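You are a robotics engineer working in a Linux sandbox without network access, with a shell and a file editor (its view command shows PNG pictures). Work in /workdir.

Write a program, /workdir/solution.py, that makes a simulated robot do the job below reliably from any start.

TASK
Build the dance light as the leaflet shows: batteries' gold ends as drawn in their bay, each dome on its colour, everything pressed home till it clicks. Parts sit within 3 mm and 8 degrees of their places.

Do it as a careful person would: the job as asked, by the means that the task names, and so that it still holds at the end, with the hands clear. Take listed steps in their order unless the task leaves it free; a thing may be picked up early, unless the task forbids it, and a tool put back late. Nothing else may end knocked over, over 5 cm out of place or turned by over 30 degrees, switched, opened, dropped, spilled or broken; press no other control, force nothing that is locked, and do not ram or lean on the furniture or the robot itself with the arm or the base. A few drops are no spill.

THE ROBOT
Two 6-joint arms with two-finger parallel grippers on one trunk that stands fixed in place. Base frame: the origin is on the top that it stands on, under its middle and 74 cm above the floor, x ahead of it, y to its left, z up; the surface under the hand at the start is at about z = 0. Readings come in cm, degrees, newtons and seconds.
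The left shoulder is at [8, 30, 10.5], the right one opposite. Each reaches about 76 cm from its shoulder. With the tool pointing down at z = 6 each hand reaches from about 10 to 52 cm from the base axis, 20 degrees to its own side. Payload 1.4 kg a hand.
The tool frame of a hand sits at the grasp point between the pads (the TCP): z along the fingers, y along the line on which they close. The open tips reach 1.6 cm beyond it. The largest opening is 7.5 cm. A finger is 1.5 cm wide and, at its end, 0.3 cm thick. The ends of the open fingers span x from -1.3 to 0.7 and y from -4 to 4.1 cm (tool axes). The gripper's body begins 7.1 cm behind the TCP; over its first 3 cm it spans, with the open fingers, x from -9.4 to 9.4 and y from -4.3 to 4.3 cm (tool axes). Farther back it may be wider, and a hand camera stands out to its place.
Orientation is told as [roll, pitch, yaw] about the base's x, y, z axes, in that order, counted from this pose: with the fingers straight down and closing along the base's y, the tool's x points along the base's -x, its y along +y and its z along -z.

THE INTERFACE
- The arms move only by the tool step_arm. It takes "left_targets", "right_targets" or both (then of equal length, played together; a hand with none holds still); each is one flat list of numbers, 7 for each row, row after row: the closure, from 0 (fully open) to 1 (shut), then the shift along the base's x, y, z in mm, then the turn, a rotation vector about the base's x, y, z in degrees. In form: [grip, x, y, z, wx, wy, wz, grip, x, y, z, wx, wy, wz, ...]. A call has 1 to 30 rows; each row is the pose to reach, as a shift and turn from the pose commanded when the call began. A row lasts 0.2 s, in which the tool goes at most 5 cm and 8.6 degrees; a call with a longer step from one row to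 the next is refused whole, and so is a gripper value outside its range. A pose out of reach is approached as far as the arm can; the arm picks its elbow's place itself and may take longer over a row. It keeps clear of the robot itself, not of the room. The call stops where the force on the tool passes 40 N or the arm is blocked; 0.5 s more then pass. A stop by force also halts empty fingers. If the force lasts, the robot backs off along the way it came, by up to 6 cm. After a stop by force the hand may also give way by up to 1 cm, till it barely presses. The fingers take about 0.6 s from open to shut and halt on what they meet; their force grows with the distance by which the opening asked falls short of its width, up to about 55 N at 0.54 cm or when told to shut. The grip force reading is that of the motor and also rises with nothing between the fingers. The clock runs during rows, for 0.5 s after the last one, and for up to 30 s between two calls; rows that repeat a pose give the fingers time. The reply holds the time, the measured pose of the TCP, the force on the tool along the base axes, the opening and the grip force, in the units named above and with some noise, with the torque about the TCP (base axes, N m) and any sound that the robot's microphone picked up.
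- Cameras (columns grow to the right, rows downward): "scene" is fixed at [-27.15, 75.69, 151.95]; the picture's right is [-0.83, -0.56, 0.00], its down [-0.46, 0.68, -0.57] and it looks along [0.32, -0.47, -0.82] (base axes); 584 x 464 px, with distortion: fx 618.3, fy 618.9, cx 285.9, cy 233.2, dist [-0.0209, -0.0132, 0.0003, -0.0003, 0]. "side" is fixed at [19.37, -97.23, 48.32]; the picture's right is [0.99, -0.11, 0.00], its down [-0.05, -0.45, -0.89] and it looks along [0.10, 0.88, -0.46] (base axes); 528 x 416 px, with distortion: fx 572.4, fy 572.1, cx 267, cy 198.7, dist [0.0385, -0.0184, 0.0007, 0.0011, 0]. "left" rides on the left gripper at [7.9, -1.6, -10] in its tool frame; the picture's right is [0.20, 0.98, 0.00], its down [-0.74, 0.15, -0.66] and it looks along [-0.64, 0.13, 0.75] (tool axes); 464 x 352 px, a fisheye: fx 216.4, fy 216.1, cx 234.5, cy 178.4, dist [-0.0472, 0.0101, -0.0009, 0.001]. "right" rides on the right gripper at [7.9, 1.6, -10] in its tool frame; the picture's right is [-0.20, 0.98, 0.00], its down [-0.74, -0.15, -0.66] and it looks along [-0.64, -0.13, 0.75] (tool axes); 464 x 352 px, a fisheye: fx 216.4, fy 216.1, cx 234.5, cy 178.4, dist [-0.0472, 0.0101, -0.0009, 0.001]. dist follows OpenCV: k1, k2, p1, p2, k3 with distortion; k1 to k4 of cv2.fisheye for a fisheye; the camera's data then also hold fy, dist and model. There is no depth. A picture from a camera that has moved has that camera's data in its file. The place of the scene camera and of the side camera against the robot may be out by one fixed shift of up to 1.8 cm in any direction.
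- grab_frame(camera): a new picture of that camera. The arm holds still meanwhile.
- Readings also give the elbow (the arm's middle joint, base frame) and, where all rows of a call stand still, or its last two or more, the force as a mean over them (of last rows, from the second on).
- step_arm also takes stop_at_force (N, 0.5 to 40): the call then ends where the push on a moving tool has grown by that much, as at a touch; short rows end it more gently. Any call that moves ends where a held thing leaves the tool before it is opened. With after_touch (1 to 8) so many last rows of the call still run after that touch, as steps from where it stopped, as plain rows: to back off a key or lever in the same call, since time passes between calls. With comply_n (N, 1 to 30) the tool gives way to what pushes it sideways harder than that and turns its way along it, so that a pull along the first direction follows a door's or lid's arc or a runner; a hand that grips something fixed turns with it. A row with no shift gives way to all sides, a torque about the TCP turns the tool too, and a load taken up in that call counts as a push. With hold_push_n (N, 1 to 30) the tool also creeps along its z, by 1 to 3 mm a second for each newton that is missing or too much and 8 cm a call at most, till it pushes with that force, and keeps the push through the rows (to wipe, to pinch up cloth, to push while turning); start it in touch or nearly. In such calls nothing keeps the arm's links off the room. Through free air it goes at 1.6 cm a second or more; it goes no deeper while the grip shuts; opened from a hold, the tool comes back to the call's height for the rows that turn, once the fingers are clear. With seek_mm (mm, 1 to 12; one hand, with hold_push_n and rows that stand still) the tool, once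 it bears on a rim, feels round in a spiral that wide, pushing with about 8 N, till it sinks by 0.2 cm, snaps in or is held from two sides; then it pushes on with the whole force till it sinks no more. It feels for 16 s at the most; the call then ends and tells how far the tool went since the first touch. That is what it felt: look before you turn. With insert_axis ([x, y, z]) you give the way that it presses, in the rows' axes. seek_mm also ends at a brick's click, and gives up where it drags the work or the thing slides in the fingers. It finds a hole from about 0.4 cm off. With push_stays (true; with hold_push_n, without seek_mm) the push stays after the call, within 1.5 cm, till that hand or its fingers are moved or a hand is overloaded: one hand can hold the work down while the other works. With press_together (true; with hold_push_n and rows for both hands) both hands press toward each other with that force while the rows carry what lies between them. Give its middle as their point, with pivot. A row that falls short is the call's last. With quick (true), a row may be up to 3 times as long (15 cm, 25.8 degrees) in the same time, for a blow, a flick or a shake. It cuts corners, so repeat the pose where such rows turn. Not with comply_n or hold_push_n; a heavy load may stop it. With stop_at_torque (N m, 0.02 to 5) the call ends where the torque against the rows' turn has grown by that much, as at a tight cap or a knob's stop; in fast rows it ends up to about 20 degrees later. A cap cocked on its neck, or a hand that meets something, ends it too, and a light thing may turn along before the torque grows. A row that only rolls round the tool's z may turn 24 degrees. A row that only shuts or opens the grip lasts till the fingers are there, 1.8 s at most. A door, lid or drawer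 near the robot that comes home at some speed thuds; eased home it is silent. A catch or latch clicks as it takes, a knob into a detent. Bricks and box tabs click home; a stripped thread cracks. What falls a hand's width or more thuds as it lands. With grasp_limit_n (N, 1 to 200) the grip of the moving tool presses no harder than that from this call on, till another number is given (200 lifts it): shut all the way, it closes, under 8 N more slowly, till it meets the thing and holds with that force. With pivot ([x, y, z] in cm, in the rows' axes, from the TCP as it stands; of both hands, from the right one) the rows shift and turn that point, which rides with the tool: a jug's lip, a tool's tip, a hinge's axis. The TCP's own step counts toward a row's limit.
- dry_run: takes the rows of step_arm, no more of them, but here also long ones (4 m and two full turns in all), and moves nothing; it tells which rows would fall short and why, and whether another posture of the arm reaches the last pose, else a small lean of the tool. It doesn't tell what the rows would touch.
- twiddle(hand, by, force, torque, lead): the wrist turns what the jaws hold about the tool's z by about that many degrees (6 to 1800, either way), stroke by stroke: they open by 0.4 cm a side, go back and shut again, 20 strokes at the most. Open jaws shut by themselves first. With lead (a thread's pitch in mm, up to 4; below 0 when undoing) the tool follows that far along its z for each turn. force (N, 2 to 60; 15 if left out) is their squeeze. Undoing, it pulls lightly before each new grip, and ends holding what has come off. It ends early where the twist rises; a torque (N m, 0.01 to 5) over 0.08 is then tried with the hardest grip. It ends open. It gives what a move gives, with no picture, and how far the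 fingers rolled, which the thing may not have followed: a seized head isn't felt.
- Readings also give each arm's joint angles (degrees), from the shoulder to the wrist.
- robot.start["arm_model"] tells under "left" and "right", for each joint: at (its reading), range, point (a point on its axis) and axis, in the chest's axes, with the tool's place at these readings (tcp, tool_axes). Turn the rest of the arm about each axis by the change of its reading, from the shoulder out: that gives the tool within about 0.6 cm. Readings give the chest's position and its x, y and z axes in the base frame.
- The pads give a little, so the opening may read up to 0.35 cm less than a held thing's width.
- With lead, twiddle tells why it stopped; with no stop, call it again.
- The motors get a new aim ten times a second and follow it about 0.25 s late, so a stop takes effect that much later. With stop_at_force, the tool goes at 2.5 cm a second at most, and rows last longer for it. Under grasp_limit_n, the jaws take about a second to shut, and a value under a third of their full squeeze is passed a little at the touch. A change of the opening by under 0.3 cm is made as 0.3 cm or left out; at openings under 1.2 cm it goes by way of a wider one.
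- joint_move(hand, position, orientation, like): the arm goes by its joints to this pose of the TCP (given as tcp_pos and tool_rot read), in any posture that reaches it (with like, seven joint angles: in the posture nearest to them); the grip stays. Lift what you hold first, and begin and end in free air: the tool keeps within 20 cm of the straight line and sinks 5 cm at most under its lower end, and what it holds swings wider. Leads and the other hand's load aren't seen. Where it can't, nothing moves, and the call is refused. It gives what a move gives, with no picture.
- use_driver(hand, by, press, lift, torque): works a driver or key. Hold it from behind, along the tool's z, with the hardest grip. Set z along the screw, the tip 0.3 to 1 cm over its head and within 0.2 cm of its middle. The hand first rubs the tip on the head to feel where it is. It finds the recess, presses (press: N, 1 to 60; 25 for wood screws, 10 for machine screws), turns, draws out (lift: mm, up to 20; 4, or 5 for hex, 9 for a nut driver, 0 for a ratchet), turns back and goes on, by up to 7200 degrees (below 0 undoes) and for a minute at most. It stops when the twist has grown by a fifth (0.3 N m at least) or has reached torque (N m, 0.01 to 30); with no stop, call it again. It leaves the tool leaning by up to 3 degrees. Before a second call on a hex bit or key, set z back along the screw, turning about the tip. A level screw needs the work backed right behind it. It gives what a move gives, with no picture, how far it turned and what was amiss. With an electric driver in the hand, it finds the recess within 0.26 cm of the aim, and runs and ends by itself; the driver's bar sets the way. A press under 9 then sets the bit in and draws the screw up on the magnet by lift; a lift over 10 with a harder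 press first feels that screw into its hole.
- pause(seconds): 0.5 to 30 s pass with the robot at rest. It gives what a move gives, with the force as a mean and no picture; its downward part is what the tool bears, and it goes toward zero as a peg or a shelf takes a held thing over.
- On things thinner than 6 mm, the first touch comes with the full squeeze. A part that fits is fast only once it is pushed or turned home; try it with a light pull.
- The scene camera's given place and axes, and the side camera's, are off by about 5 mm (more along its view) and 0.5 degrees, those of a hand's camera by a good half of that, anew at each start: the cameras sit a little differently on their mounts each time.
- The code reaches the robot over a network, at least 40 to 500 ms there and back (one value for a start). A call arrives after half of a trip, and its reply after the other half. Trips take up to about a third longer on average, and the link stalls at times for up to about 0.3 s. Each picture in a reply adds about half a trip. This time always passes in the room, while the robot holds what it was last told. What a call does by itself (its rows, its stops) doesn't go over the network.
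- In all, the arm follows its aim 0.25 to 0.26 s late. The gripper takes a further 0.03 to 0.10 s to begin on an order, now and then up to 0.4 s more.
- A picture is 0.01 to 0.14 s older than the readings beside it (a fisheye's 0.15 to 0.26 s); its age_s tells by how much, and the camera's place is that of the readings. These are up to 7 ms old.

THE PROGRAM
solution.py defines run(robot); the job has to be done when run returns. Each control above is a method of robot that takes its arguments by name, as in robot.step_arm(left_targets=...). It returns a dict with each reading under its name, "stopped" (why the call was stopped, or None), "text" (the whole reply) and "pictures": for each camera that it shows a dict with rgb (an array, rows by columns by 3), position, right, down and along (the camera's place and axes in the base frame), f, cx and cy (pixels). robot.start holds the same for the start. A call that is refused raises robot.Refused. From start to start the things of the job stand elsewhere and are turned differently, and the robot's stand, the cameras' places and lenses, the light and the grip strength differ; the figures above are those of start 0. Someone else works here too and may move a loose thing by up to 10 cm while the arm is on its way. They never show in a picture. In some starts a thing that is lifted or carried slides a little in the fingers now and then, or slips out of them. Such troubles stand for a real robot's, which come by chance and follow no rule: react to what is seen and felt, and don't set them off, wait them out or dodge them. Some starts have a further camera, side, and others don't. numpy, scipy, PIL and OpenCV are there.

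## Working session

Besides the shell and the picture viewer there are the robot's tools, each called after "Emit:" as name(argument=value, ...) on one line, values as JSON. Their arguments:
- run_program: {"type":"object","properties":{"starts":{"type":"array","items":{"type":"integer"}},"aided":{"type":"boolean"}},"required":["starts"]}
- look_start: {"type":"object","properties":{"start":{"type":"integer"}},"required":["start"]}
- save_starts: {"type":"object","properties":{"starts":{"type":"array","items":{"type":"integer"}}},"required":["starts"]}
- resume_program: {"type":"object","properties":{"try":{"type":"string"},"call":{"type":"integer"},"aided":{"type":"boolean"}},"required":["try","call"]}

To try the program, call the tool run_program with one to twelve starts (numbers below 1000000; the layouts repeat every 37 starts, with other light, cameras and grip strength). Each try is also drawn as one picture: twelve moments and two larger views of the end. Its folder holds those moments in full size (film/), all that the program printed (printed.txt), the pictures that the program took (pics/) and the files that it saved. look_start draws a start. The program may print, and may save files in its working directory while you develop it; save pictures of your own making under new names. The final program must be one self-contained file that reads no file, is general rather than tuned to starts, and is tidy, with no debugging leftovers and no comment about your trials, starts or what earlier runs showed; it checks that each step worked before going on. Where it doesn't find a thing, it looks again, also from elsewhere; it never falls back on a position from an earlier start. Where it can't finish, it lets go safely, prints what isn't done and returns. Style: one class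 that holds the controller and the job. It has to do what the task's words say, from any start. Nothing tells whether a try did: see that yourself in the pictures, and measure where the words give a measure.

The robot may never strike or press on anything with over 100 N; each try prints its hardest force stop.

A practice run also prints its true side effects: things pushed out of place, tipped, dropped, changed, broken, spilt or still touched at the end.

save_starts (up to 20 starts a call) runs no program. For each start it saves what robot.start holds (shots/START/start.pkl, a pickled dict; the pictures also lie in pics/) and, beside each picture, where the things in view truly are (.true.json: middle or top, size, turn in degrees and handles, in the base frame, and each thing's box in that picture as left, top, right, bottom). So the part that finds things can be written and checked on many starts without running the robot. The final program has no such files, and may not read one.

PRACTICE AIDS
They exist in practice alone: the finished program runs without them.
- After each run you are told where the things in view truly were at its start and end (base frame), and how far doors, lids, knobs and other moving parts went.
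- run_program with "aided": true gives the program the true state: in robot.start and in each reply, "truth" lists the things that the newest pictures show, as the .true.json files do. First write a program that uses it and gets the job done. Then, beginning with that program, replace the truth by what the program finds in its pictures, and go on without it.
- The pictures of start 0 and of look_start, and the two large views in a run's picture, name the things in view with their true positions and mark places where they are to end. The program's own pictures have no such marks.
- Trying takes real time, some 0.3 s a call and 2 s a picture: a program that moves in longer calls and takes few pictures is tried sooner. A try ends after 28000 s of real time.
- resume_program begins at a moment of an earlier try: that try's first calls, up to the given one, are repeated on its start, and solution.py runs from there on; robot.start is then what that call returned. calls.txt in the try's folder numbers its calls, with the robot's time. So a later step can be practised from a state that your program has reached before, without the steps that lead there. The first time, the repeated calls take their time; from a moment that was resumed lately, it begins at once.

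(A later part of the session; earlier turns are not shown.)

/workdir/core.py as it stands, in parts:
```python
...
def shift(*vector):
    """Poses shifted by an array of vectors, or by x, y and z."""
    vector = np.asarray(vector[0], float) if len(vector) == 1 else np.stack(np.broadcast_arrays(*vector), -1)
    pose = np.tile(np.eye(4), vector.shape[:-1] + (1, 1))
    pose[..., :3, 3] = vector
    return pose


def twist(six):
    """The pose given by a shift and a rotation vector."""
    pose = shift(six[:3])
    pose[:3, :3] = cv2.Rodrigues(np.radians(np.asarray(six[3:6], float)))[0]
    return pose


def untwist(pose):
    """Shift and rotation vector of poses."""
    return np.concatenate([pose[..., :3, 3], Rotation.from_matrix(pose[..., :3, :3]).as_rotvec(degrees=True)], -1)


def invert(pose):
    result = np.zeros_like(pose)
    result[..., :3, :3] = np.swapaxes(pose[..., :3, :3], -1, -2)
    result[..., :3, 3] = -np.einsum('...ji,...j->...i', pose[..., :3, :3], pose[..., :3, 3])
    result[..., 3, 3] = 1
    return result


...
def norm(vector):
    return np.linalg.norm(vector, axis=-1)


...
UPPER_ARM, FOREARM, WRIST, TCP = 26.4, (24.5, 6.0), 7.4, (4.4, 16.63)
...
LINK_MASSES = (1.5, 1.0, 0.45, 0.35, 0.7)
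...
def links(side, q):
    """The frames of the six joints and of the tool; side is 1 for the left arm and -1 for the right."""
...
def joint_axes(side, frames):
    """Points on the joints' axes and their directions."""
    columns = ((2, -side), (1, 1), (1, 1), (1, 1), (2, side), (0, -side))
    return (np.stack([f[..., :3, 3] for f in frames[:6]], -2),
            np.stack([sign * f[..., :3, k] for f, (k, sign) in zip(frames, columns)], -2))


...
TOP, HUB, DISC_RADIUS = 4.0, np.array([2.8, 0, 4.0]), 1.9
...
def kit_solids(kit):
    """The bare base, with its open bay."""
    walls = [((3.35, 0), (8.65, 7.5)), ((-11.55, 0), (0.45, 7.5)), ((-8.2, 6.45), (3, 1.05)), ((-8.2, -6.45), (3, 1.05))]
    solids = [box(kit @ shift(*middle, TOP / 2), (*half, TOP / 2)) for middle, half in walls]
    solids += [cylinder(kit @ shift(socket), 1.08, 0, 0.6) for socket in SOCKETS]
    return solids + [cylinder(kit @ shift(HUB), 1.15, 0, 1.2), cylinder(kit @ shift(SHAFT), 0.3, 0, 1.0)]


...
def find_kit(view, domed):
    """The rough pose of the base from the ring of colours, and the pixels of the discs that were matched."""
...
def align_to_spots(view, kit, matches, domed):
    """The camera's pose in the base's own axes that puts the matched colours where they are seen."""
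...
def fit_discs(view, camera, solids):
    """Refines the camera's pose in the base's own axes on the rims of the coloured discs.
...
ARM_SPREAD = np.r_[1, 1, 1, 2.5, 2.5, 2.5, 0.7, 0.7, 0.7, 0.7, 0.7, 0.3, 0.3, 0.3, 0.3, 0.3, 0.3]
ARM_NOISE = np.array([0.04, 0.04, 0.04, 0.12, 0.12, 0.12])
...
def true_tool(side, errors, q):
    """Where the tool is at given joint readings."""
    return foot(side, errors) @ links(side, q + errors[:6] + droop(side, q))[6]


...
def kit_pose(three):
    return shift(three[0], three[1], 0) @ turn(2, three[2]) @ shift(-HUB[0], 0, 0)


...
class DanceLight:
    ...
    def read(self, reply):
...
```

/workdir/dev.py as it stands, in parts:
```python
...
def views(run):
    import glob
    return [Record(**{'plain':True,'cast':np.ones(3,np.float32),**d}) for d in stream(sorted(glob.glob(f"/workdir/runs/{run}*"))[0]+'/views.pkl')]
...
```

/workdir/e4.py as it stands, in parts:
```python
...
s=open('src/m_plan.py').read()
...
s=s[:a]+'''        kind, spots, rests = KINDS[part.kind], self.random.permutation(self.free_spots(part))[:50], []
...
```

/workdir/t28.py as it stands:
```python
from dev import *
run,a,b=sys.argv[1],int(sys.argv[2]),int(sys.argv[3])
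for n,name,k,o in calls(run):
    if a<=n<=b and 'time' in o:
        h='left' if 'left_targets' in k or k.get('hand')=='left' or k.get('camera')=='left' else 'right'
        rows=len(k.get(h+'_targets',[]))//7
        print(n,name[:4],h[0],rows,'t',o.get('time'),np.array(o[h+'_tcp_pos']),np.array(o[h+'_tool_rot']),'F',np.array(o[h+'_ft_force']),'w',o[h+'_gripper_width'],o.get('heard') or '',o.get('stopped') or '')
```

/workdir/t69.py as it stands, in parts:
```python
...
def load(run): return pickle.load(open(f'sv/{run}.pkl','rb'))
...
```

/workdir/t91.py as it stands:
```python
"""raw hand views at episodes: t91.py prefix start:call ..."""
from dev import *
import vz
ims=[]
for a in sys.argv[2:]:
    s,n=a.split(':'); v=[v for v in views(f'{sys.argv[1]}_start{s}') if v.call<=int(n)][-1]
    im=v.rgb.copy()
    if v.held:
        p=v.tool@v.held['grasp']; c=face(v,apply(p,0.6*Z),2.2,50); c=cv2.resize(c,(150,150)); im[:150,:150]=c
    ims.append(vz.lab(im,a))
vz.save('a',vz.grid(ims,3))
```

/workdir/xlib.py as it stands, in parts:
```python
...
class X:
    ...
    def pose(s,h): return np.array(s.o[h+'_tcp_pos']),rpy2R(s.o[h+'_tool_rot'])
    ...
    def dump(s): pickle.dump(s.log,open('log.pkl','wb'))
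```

View /workdir/v/a.png

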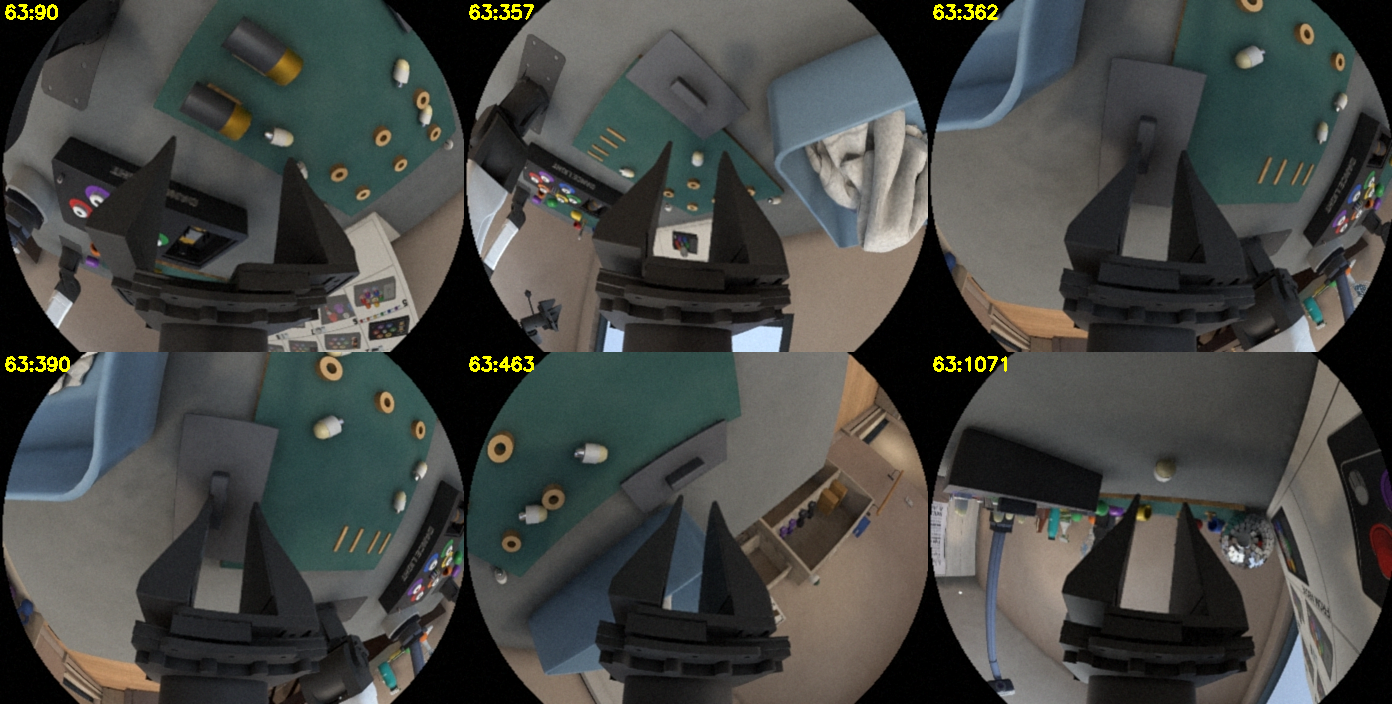

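```bash
cd /workdir && export OMP_NUM_THREADS=1 OPENBLAS_NUM_THREADS=1; cat src/c_kitvision.py | sed -n '/^ARM_SPREAD/,$p' | head -n 75; cat > t96.py <<'E'
from dev import *
V=views(sys.argv[1]) if (sys:=__import__('sys')) else 0
for c in (20,60,80,230,630,1000):
    v=[v for v in V if v.call<=c][-1]; print(c,v.state[:17].round(1),v.state[34:])
print(v.state[17:34].round(1))
for v in V[:9]: print(v.call,v.arm,v.q.round(0),v.pose[:3,3])
E
python3 t96.py 037_start63; python3 t91.py 037 63:6 63:10 63:12 63:14 63:17 63:19
```

```text
ARM_SPREAD = np.r_[1, 1, 1, 2.5, 2.5, 2.5, 0.7, 0.7, 0.7, 0.7, 0.7, 0.3, 0.3, 0.3, 0.3, 0.3, 0.3]
ARM_NOISE = np.array([0.04, 0.04, 0.04, 0.12, 0.12, 0.12])


def foot(side, errors):
    return shift(6, 30 * side, 0) @ twist(np.r_[errors[6:11], 0]) @ shift(-6, -30 * side, 0)


def true_tool(side, errors, q):
    """Where the tool is at given joint readings."""
    return foot(side, errors) @ links(side, q + errors[:6] + droop(side, q))[6]


def readings_for(side, errors, tool):
    """The joint readings at which the tool is truly at the given poses."""
    q = solve_joints(side, invert(foot(side, errors)) @ tool) - errors[:6]
    return q - droop(side, q)


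def kit_pose(three):
    return shift(three[0], three[1], 0) @ turn(2, three[2]) @ shift(-HUB[0], 0, 0)


def jacobian(function, x, step=1e-3):
    value = function(x)
    return np.stack([(function(x + step * e) - value) / step for e in np.eye(len(x))], 1)
20 [-0.1  0.7 -2.   6.5 -2.1 -2.1  0.  -0.  -0.9 -0.7  0.5  0.1 -0.1 -0.  -0.4  0.3  0.2] [  15.      9.08 -178.02]
60 [-1.2 -0.3 -0.9  5.6 -2.3 -1.6  0.9  0.3 -0.5  0.   0.4  0.1 -0.1  0.1 -0.4  0.2  0.1] [  16.46    8.74 -176.6 ]
80 [-1.2 -0.3 -0.9  5.6 -2.3 -1.6  0.9  0.3 -0.5  0.   0.4  0.1 -0.1  0.1 -0.4  0.2  0.1] [  16.46    8.74 -176.6 ]
230 [-0.8 -0.9 -0.5  5.5 -2.6 -1.5  1.1  0.4 -0.4  0.6  0.   0.2  0.1  0.1 -0.1  0.1  0. ] [  16.09    8.87 -176.57]
630 [-0.7 -1.1 -0.4  5.5 -2.6 -1.3  1.1  0.4 -0.4  0.8 -0.1  0.3  0.2  0.  -0.1  0.  -0. ] [  15.95    8.84 -176.41]
1000 [-0.4 -1.4 -0.5  5.6 -2.4 -1.5  1.2  0.3 -0.4  0.9  0.1  0.2  0.2  0.1 -0.  -0.  -0.2] [  16.03    8.91 -177.01]
[-0.4 -0.5  0.5 -1.2 -0.9 -0.2 -1.1 -0.3  0.1 -0.3 -0.6 -0.  -0.1 -0.7 -0.2  0.3  0.2]
4 left [ 24.   2. 102.  61.  61.  37.] [21.85 11.37 25.49]
6 left [65. -1. 90. 81. 97. 14.] [ 9.26 13.2  27.41]
8 left [ 50. -34. 123.  64.  79. -27.] [12.59 26.82 20.64]
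10 left [ 90. -58. 135.  59. 102. -53.] [16.23 26.94 20.65]
12 left [ 70.  -7.  97.  82.  84. -82.] [24.04 14.51 26.71]
14 left [  42.  -54.  135.   66.   64. -107.] [22.77 26.07 19.87]
17 left [ 69. -44. 124.  68. 105.  65.] [ 0.82 16.74 22.98]
19 left [ 12. -37. 131.  78.  64.  78.] [12.95 14.53 28.02]
23 right [43. 21. 82. 77. 58. 50.] [19.69 -0.62 27.62]
```

View /workdir/v/a.png

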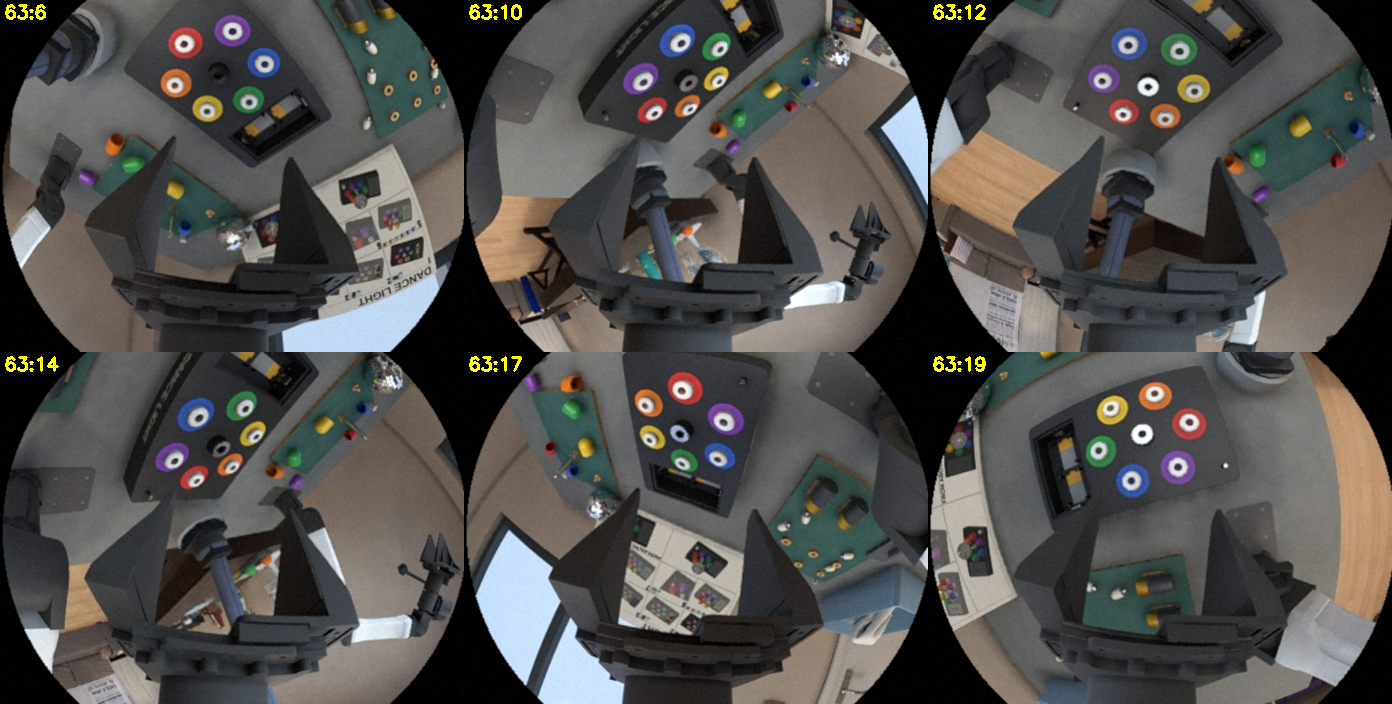

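```bash
cd /workdir && export OMP_NUM_THREADS=1 OPENBLAS_NUM_THREADS=1; cat > t97.py <<'E'
"""kit sightings of a run, cached; batch fit with extra terms"""
from dev import *
import sys,os,glob
def sightings(run):
    f=f'sv/{run}.sight'
    if os.path.exists(f): return pickle.load(open(f,'rb'))
    S=[]
    for v in views(run):
        if v.call>640: break
        if v.held and v.held['kind']=='dome': break
        if v.held and v.held['kind']=='cover' or norm(v.pose[:3,3]-[*v.state[34:36],4])>30 and v.call>40: continue
        kit,m=find_kit(v,[])
        if kit is None: continue
        fit=fit_discs(v,align_to_spots(v,kit,m,[]),kit_solids(np.eye(4))[4:])
        if fit: S.append(Record(call=v.call,side=1 if v.arm=='left' else -1,q=v.q,seat=v.seat,camera=fit[0],spread=fit[1],state=v.state))
    pickle.dump(S,open(f,'wb')); return S
def torques(side,q):
    frames = links(side, q); points, axes = joint_axes(side, frames)
    centres = [(points[..., k, :] + points[..., k + 1, :]) / 2 for k in (1, 2, 3)]+[points[..., 4, :], (frames[6] @ [-TCP[0], 0, -10, 1])[..., :3]]
    torque = np.zeros(np.shape(q))
    for k, (centre, mass) in enumerate(zip(centres, LINK_MASSES)):
        torque[..., :k + 2] += (np.cross((centre[..., None, :] - points) / 100, -9.81 * mass * Z) * axes).sum(-1)[..., :k + 2]
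    return torque
def fit(S,side,extra):
    S=[s for s in S if s.side==side]; Q=np.array([s.q for s in S]); T=torques(side,Q); C=invert(np.array([s.camera for s in S]))
    W=np.array([np.linalg.inv(np.linalg.cholesky(s.spread+np.diag(ARM_NOISE**2))) for s in S])
    def miss(x):
        e=x[:17]; q=Q+extra(x[20:],Q,T)
        return untwist(shift(-HUB)@invert(kit_pose(x[17:20]))@true_tool(side,e,q)@S[0].seat@twist(e[11:])@C@shift(HUB))
    x0=np.r_[np.zeros(17),S[-1].state[34:],np.zeros(12)]
    r=least_squares(lambda x:np.r_[(W@miss(x)[...,None]).ravel(),x[:17]/ARM_SPREAD,x[20:]/1],x0,loss='soft_l1',f_scale=2)
    return r,miss(r.x),Q,T
if __name__=='__main__':
  for run in sys.argv[1:]:
    S=sightings(run)
    for side in (1,-1):
        r,m,Q,T=fit(S,side,lambda p,Q,T:0)
        r2,m2,_,_=fit(S,side,lambda p,Q,T:p[:6]*np.tanh(T/.1)+p[6:]*T*.1)
        print(run,side,len(Q),'cost %.0f -> %.0f'%(r.cost,r2.cost),'rms',np.sqrt((m**2).mean(0)),np.sqrt((m2**2).mean(0)),'\n   p',r2.x[21:26],r2.x[27:32],'j4',r.x[3].round(1))
        if len(sys.argv)==2 and side==1:
            for a,q,t in list(zip(m,Q,T))[:12]: print(a,q.round(0),t[1:5])
E
python3 t97.py 037_start63
```

```text
037_start63 1 39 cost 394 -> 365 rms [0.15 0.11 0.11 0.52 0.44 0.48] [0.13 0.1  0.09 0.51 0.45 0.47] 
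   p [ 0.34  0.51  0.05  0.12 -0.  ] [-0.85 -0.86 -1.01  0.34  0.  ] j4 5.2
[-0.01 -0.01 -0.04 -0.01  0.84 -0.12] [ 24.   2. 102.  61.  61.  37.] [5.61 5.28 0.34 0.21]
[ 0.07  0.04  0.01  0.35 -0.13 -0.09] [65. -1. 90. 81. 97. 14.] [ 4.83  5.02  0.25 -0.05]
[-0.08  0.08  0.06 -0.19  0.24 -0.44] [ 50. -34. 123.  64.  79. -27.] [0.72 5.41 0.63 0.08]
[-0.36 -0.27 -0.29 -1.69 -0.09 -0.14] [ 90. -58. 135.  59. 102. -53.] [-1.76  5.37  0.96 -0.07]
[-0.03 -0.01  0.02 -0.68  1.09 -2.44] [ 70.  -7.  97.  82.  84. -82.] [3.99 5.01 0.21 0.05]
[-0.04 -0.46 -0.47 -2.    0.81 -0.81] [  42.  -54.  135.   66.   64. -107.] [-1.52  5.29  0.74  0.17]
[-0.2  -0.16  0.01  0.17  0.02  0.01] [ 69. -44. 124.  68. 105.  65.] [-0.58  5.25  0.72 -0.1 ]
[ 0.07 -0.07  0.04 -0.18  0.74 -0.08] [ 12. -37. 131.  78.  64.  78.] [-0.02  5.06  0.18  0.2 ]
[ 0.02 -0.03 -0.   -0.1  -0.47  0.02] [ 35.  -1.  89.  73.  92. 105.] [ 5.1   5.21  0.43 -0.02]
[-0.21  0.06  0.11  0.08 -0.04 -0.18] [ 84. -35. 119.  68.  97. -69.] [ 0.42  5.29  0.64 -0.05]
[ 0.02  0.03  0.09  0.05 -0.13  0.03] [  73.  -30.  138.   44.  108. -109.] [ 1.36  5.55  0.62 -0.13]
[ 0.03  0.    0.   -0.19  0.23  0.15] [ 19.   2. 120.  67.  96.  -9.] [ 4.78  4.46 -0.23 -0.05]
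037_start63 -1 14 cost 31 -> 28 rms [0.03 0.04 0.03 0.28 0.26 0.09] [0.02 0.04 0.03 0.25 0.25 0.09] 
   p [ 0.15  0.01 -0.06  0.05 -0.  ] [-0.39  0.62  0.73 -0.02  0.  ] j4 -1.3
```

```bash
cd /workdir && export OMP_NUM_THREADS=1 OPENBLAS_NUM_THREADS=1; grep hover runs/037_start63/log.txt | cut -c1-80 | head -n 16; python3 t28.py 037_start63 360 368; python3 - <<'E'
import glob,re,collections
D=collections.defaultdict(list)
for f in glob.glob('/workdir/runs/03[67]*/log.txt'):
    L=open(f).read().split('\n'); kind=None
    for i,l in enumerate(L):
        w=l.split()
        if len(w)>3 and w[2] in('=====','fasten'): kind=w[3]
        if len(w)>3 and w[2]=='hover':
            x=[float(t) for t in re.findall(r'-?\d+\.\d*',l.split('hover')[1])]
            ok=not any('Setback' in m for m in L[i+1:i+3]); D[kind].append((x[3],x[4],(x[0]**2+x[1]**2+x[2]**2)**.5,ok,f.split('start')[1][:2]+':'+w[0][1:]))
for k,v in D.items():
    print(k,len(v),'lowfit:',[(a,b,round(c,2),'ok' if d else 'FAIL',e) for a,b,c,d,e in sorted(v)[:7]])
E
```

```text
[91 206s] hover [-0.01  0.07  0.06] 0.69 -0.15
[116 251s] hover [ 0.06 -0.08  0.08] 0.67 -0.0
[141 302s] hover [-0.03 -0.09 -0.01] 0.65 -0.0
[166 355s] hover [ 0.02 -0.03  0.05] 0.63 -0.0
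[195 401s] hover [-0.04 -0.08 -0.09] 0.66 -0.15
[222 448s] hover [-0.12  0.08 -0.2 ] 0.62 -0.15
[241 482s] hover [0.03 0.17 0.08] 0.64 -0.0
[262 519s] hover [0.11 0.12 0.11] 0.67 -0.0
[287 562s] hover [-0.03 -0.06  0.02] 0.63 -0.0
[316 616s] hover [ 0.07 -0.12 -0.03] 0.7 -0.15
[341 657s] hover [-0.14 -0.14  0.01] 0.5 -0.06
[362 696s] hover [0.01 0.52 0.09] 0.52 -0.0
[390 768s] hover [0.12 0.15 0.25] 0.22 -0.0
[608 1350s] hover [0.03 0.14 0.13] 0.56 -0.0
[639 1431s] hover [-0.25  0.19  0.06] 0.45 0.12
[669 1488s] hover [ 0.12 -0.12  0.05] 0.63 0.01
360 step l 20 t 693.5 [19.82 45.16  8.5 ] [ -7.    9.5 107. ] F [0.9 1.8 0.8] w 2.56  
361 step l 9 t 696.0 [20.22 48.79  4.74] [   4.8    9.2 -179.3] F [1.6 1.4 1.6] w 2.56  
363 step l 3 t 698.3 [20.14 48.78  4.42] [   6.2   11.1 -178.9] F [-4.4 -1.3 14.7] w 2.52  
364 step l 9 t 700.8 [20.19 48.81  4.21] [   6.3   11.2 -178.8] F [-8.1 -0.9 22.8] w 2.52  
365 step l 18 t 705.3 [20.4  48.84  4.11] [   6.5   11.5 -178.7] F [-7.8 -1.8 21.1] w 2.52  
366 step l 13 t 708.6 [20.58 48.98  4.24] [   6.2   11.9 -178.8] F [-6.2 -0.5 21.3] w 2.52  
367 step l 18 t 713.0 [20.77 49.02  4.26] [   5.9   12.3 -178.8] F [-6.   0.  21.2] w 2.52  
368 step l 2 t 714.6 [20.92 49.94  4.17] [   3.7   12.4 -179. ] F [-4.6  0.7 20.3] w 0.07  
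battery 86 lowfit: [(0.4, -0.15, 0.1, 'ok', '68:153'), (0.41, -0.15, 0.17, 'ok', '70:151'), (0.43, -0.15, 0.09, 'ok', '66:120'), (0.43, -0.15, 0.12, 'ok', '57:113'), (0.43, -0.15, 0.17, 'ok', '54:118'), (0.45, -0.15, 0.22, 'ok', '64:142'), (0.49, -0.0, 0.12, 'ok', '56:161')]
cover 28 lowfit: [(0.22, -0.0, 0.32, 'FAIL', '63:390'), (0.4, -0.0, 0.09, 'ok', '62:202'), (0.52, -0.0, 0.53, 'FAIL', '63:362'), (0.54, -0.0, 0.22, 'ok', '58:178'), (0.56, -0.0, 0.19, 'ok', '63:608'), (0.75, -0.0, 0.16, 'ok', '56:217'), (0.75, -0.0, 0.19, 'ok', '68:170')]
bulb 274 lowfit: [(0.28, -0.46, 0.07, 'FAIL', '66:367'), (0.28, 0.15, 0.03, 'ok', '63:954'), (0.29, -0.48, 0.11, 'FAIL', '66:355'), (0.36, -0.52, 0.21, 'FAIL', '66:190'), (0.36, 0.05, 0.05, 'ok', '68:456'), (0.38, 0.08, 0.1, 'ok', '72:219'), (0.42, -0.07, 0.26, 'FAIL', '63:1362')]
dome 252 lowfit: [(0.26, -0.47, 0.05, 'FAIL', '58:599'), (0.28, -0.6, 0.08, 'FAIL', '58:921'), (0.31, -0.6, 0.08, 'FAIL', '58:782'), (0.32, -0.6, 0.1, 'FAIL', '58:908'), (0.36, -0.55, 0.12, 'FAIL', '58:687'), (0.42, -0.21, 0.11, 'ok', '58:958'), (0.59, -0.07, 0.17, 'ok', '56:839')]
knob 32 lowfit: [(0.04, -0.63, 0.29, 'FAIL', '56:905'), (0.42, 0.1, 0.07, 'ok', '67:800'), (0.5, -0.5, 0.12, 'ok', '72:805'), (0.65, -0.53, 0.12, 'ok', '71:907'), (0.68, -0.53, 0.24, 'ok', '67:1009'), (0.68, -0.23, 0.12, 'ok', '57:829'), (0.68, 0.06, 0.08, 'ok', '61:785')]
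spindle 22 lowfit: [(0.35, -0.0, 0.08, 'ok', '68:1179'), (0.43, -0.0, 0.06, 'ok', '53:916'), (0.43, -0.0, 0.09, 'ok', '60:1094'), (0.43, -0.0, 0.22, 'ok', '59:1404'), (0.44, -0.0, 0.22, 'ok', '66:910'), (0.47, -0.0, 0.14, 'ok', '69:830'), (0.48, -0.0, 0.07, 'ok', '70:970')]
ball 43 lowfit: [(0.03, -0.0, 0.45, 'FAIL', '57:1081'), (0.16, -0.0, 0.69, 'FAIL', '42:1101'), (0.28, -0.0, 0.09, 'ok', '39:1004'), (0.33, -0.0, 0.09, 'ok', '64:1138'), (0.34, -0.0, 0.31, 'ok', '60:1198'), (0.36, -0.0, 0.12, 'FAIL', '60:1133'), (0.39, -0.0, 0.12, 'ok', '55:1017')]
```

```bash
cd /workdir; ls; wc -l src/*.py
```

```text
__pycache__
ballviews.pkl
build.py
cal1.pkl
cal1.py
cal2.py
cal3.py
cal4.py
cal5.py
core.py
dev.py
e1.py
e2.py
e3.py
e4.py
e5.py
ed.py
eps_bulb.pkl
exp.py
fallback_031.py
fallback_036.py
fallback_037.py
free.pkl
geo1.py
geo2.py
geo3.py
kin.py
kin2.py
lg.py
mk.py
mon.log
mon.sh
nowaybu.pkl
nowaydo.pkl
o1.txt
o2.txt
p1.py
parts0.pkl
pics
runs
self.pkl
selffit.pkl
shots
sol_dev.py
solution.py
src
src_031
src_036
src_037
start0
sv
t1.py
t10.py
t11.py
t12.py
t13.py
t14.py
t15.py
t16.py
t17.py
t18.py
t19.py
t2.py
t20.py
t21.py
t22.py
t23.py
t24.py
t25.py
t26.py
t27.py
t28.py
t29.py
t3.py
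t30.py
t31.py
t32.py
t33.py
t34.py
t35.py
t36.py
t37.py
t38.py
t39.py
t4.py
t40.py
t41.py
t42.py
t43.py
t44.py
t45.py
t46.py
t47.py
t5.py
t50.py
t51.py
t52.py
t53.py
t54.py
t55.py
t56.py
t57.py
t58.py
t6.py
t60.py
t61.py
t62.py
t63.py
t64.py
t65.py
t66.py
t67.py
t68.py
t69.py
t7.py
t70.py
t71.py
t72.py
t73.py
t74.py
t75.py
t76.py
t77.py
t78.py
t79.py
t8.py
t80.py
t81.py
t82.py
t83.py
t84.py
t85.py
t86.py
t87.py
t88.py
t89.py
t9.py
t90.py
t91.py
t92.py
t93.py
t94.py
t95.py
t96.py
t97.py
v
vis0.py
vz.py
xlib.py
   236 src/a_geometry.py
   259 src/b_shapes.py
   195 src/c_kitvision.py
   316 src/d_partvision.py
   217 src/e_room.py
   451 src/k_control.py
   127 src/m_plan.py
   347 src/n_handle.py
    93 src/p_job.py
  2241 total
Self-collision fit (t64/t65): feet = box(3.6,10.2,z<5.6)+cyl r5.5 h13.7, upper arm box(-1.3;4.9,3.2,16.3,corner3.5), +-0.8. Rotvec wraps at 180deg within a call -> max 20 rows/call.
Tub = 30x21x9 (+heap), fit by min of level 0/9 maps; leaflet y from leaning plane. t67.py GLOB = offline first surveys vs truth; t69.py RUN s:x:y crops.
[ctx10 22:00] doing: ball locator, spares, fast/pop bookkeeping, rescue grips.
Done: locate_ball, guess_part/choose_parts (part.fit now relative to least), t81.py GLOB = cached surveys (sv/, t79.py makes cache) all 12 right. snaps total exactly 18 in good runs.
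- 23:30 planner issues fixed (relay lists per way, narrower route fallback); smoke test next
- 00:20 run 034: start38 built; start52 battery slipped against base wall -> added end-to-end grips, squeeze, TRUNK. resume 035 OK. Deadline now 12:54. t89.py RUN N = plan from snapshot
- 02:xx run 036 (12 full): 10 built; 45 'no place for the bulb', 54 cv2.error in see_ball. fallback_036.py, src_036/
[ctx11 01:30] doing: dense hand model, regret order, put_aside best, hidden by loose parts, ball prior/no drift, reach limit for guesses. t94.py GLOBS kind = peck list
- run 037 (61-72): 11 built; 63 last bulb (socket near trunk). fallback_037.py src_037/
```

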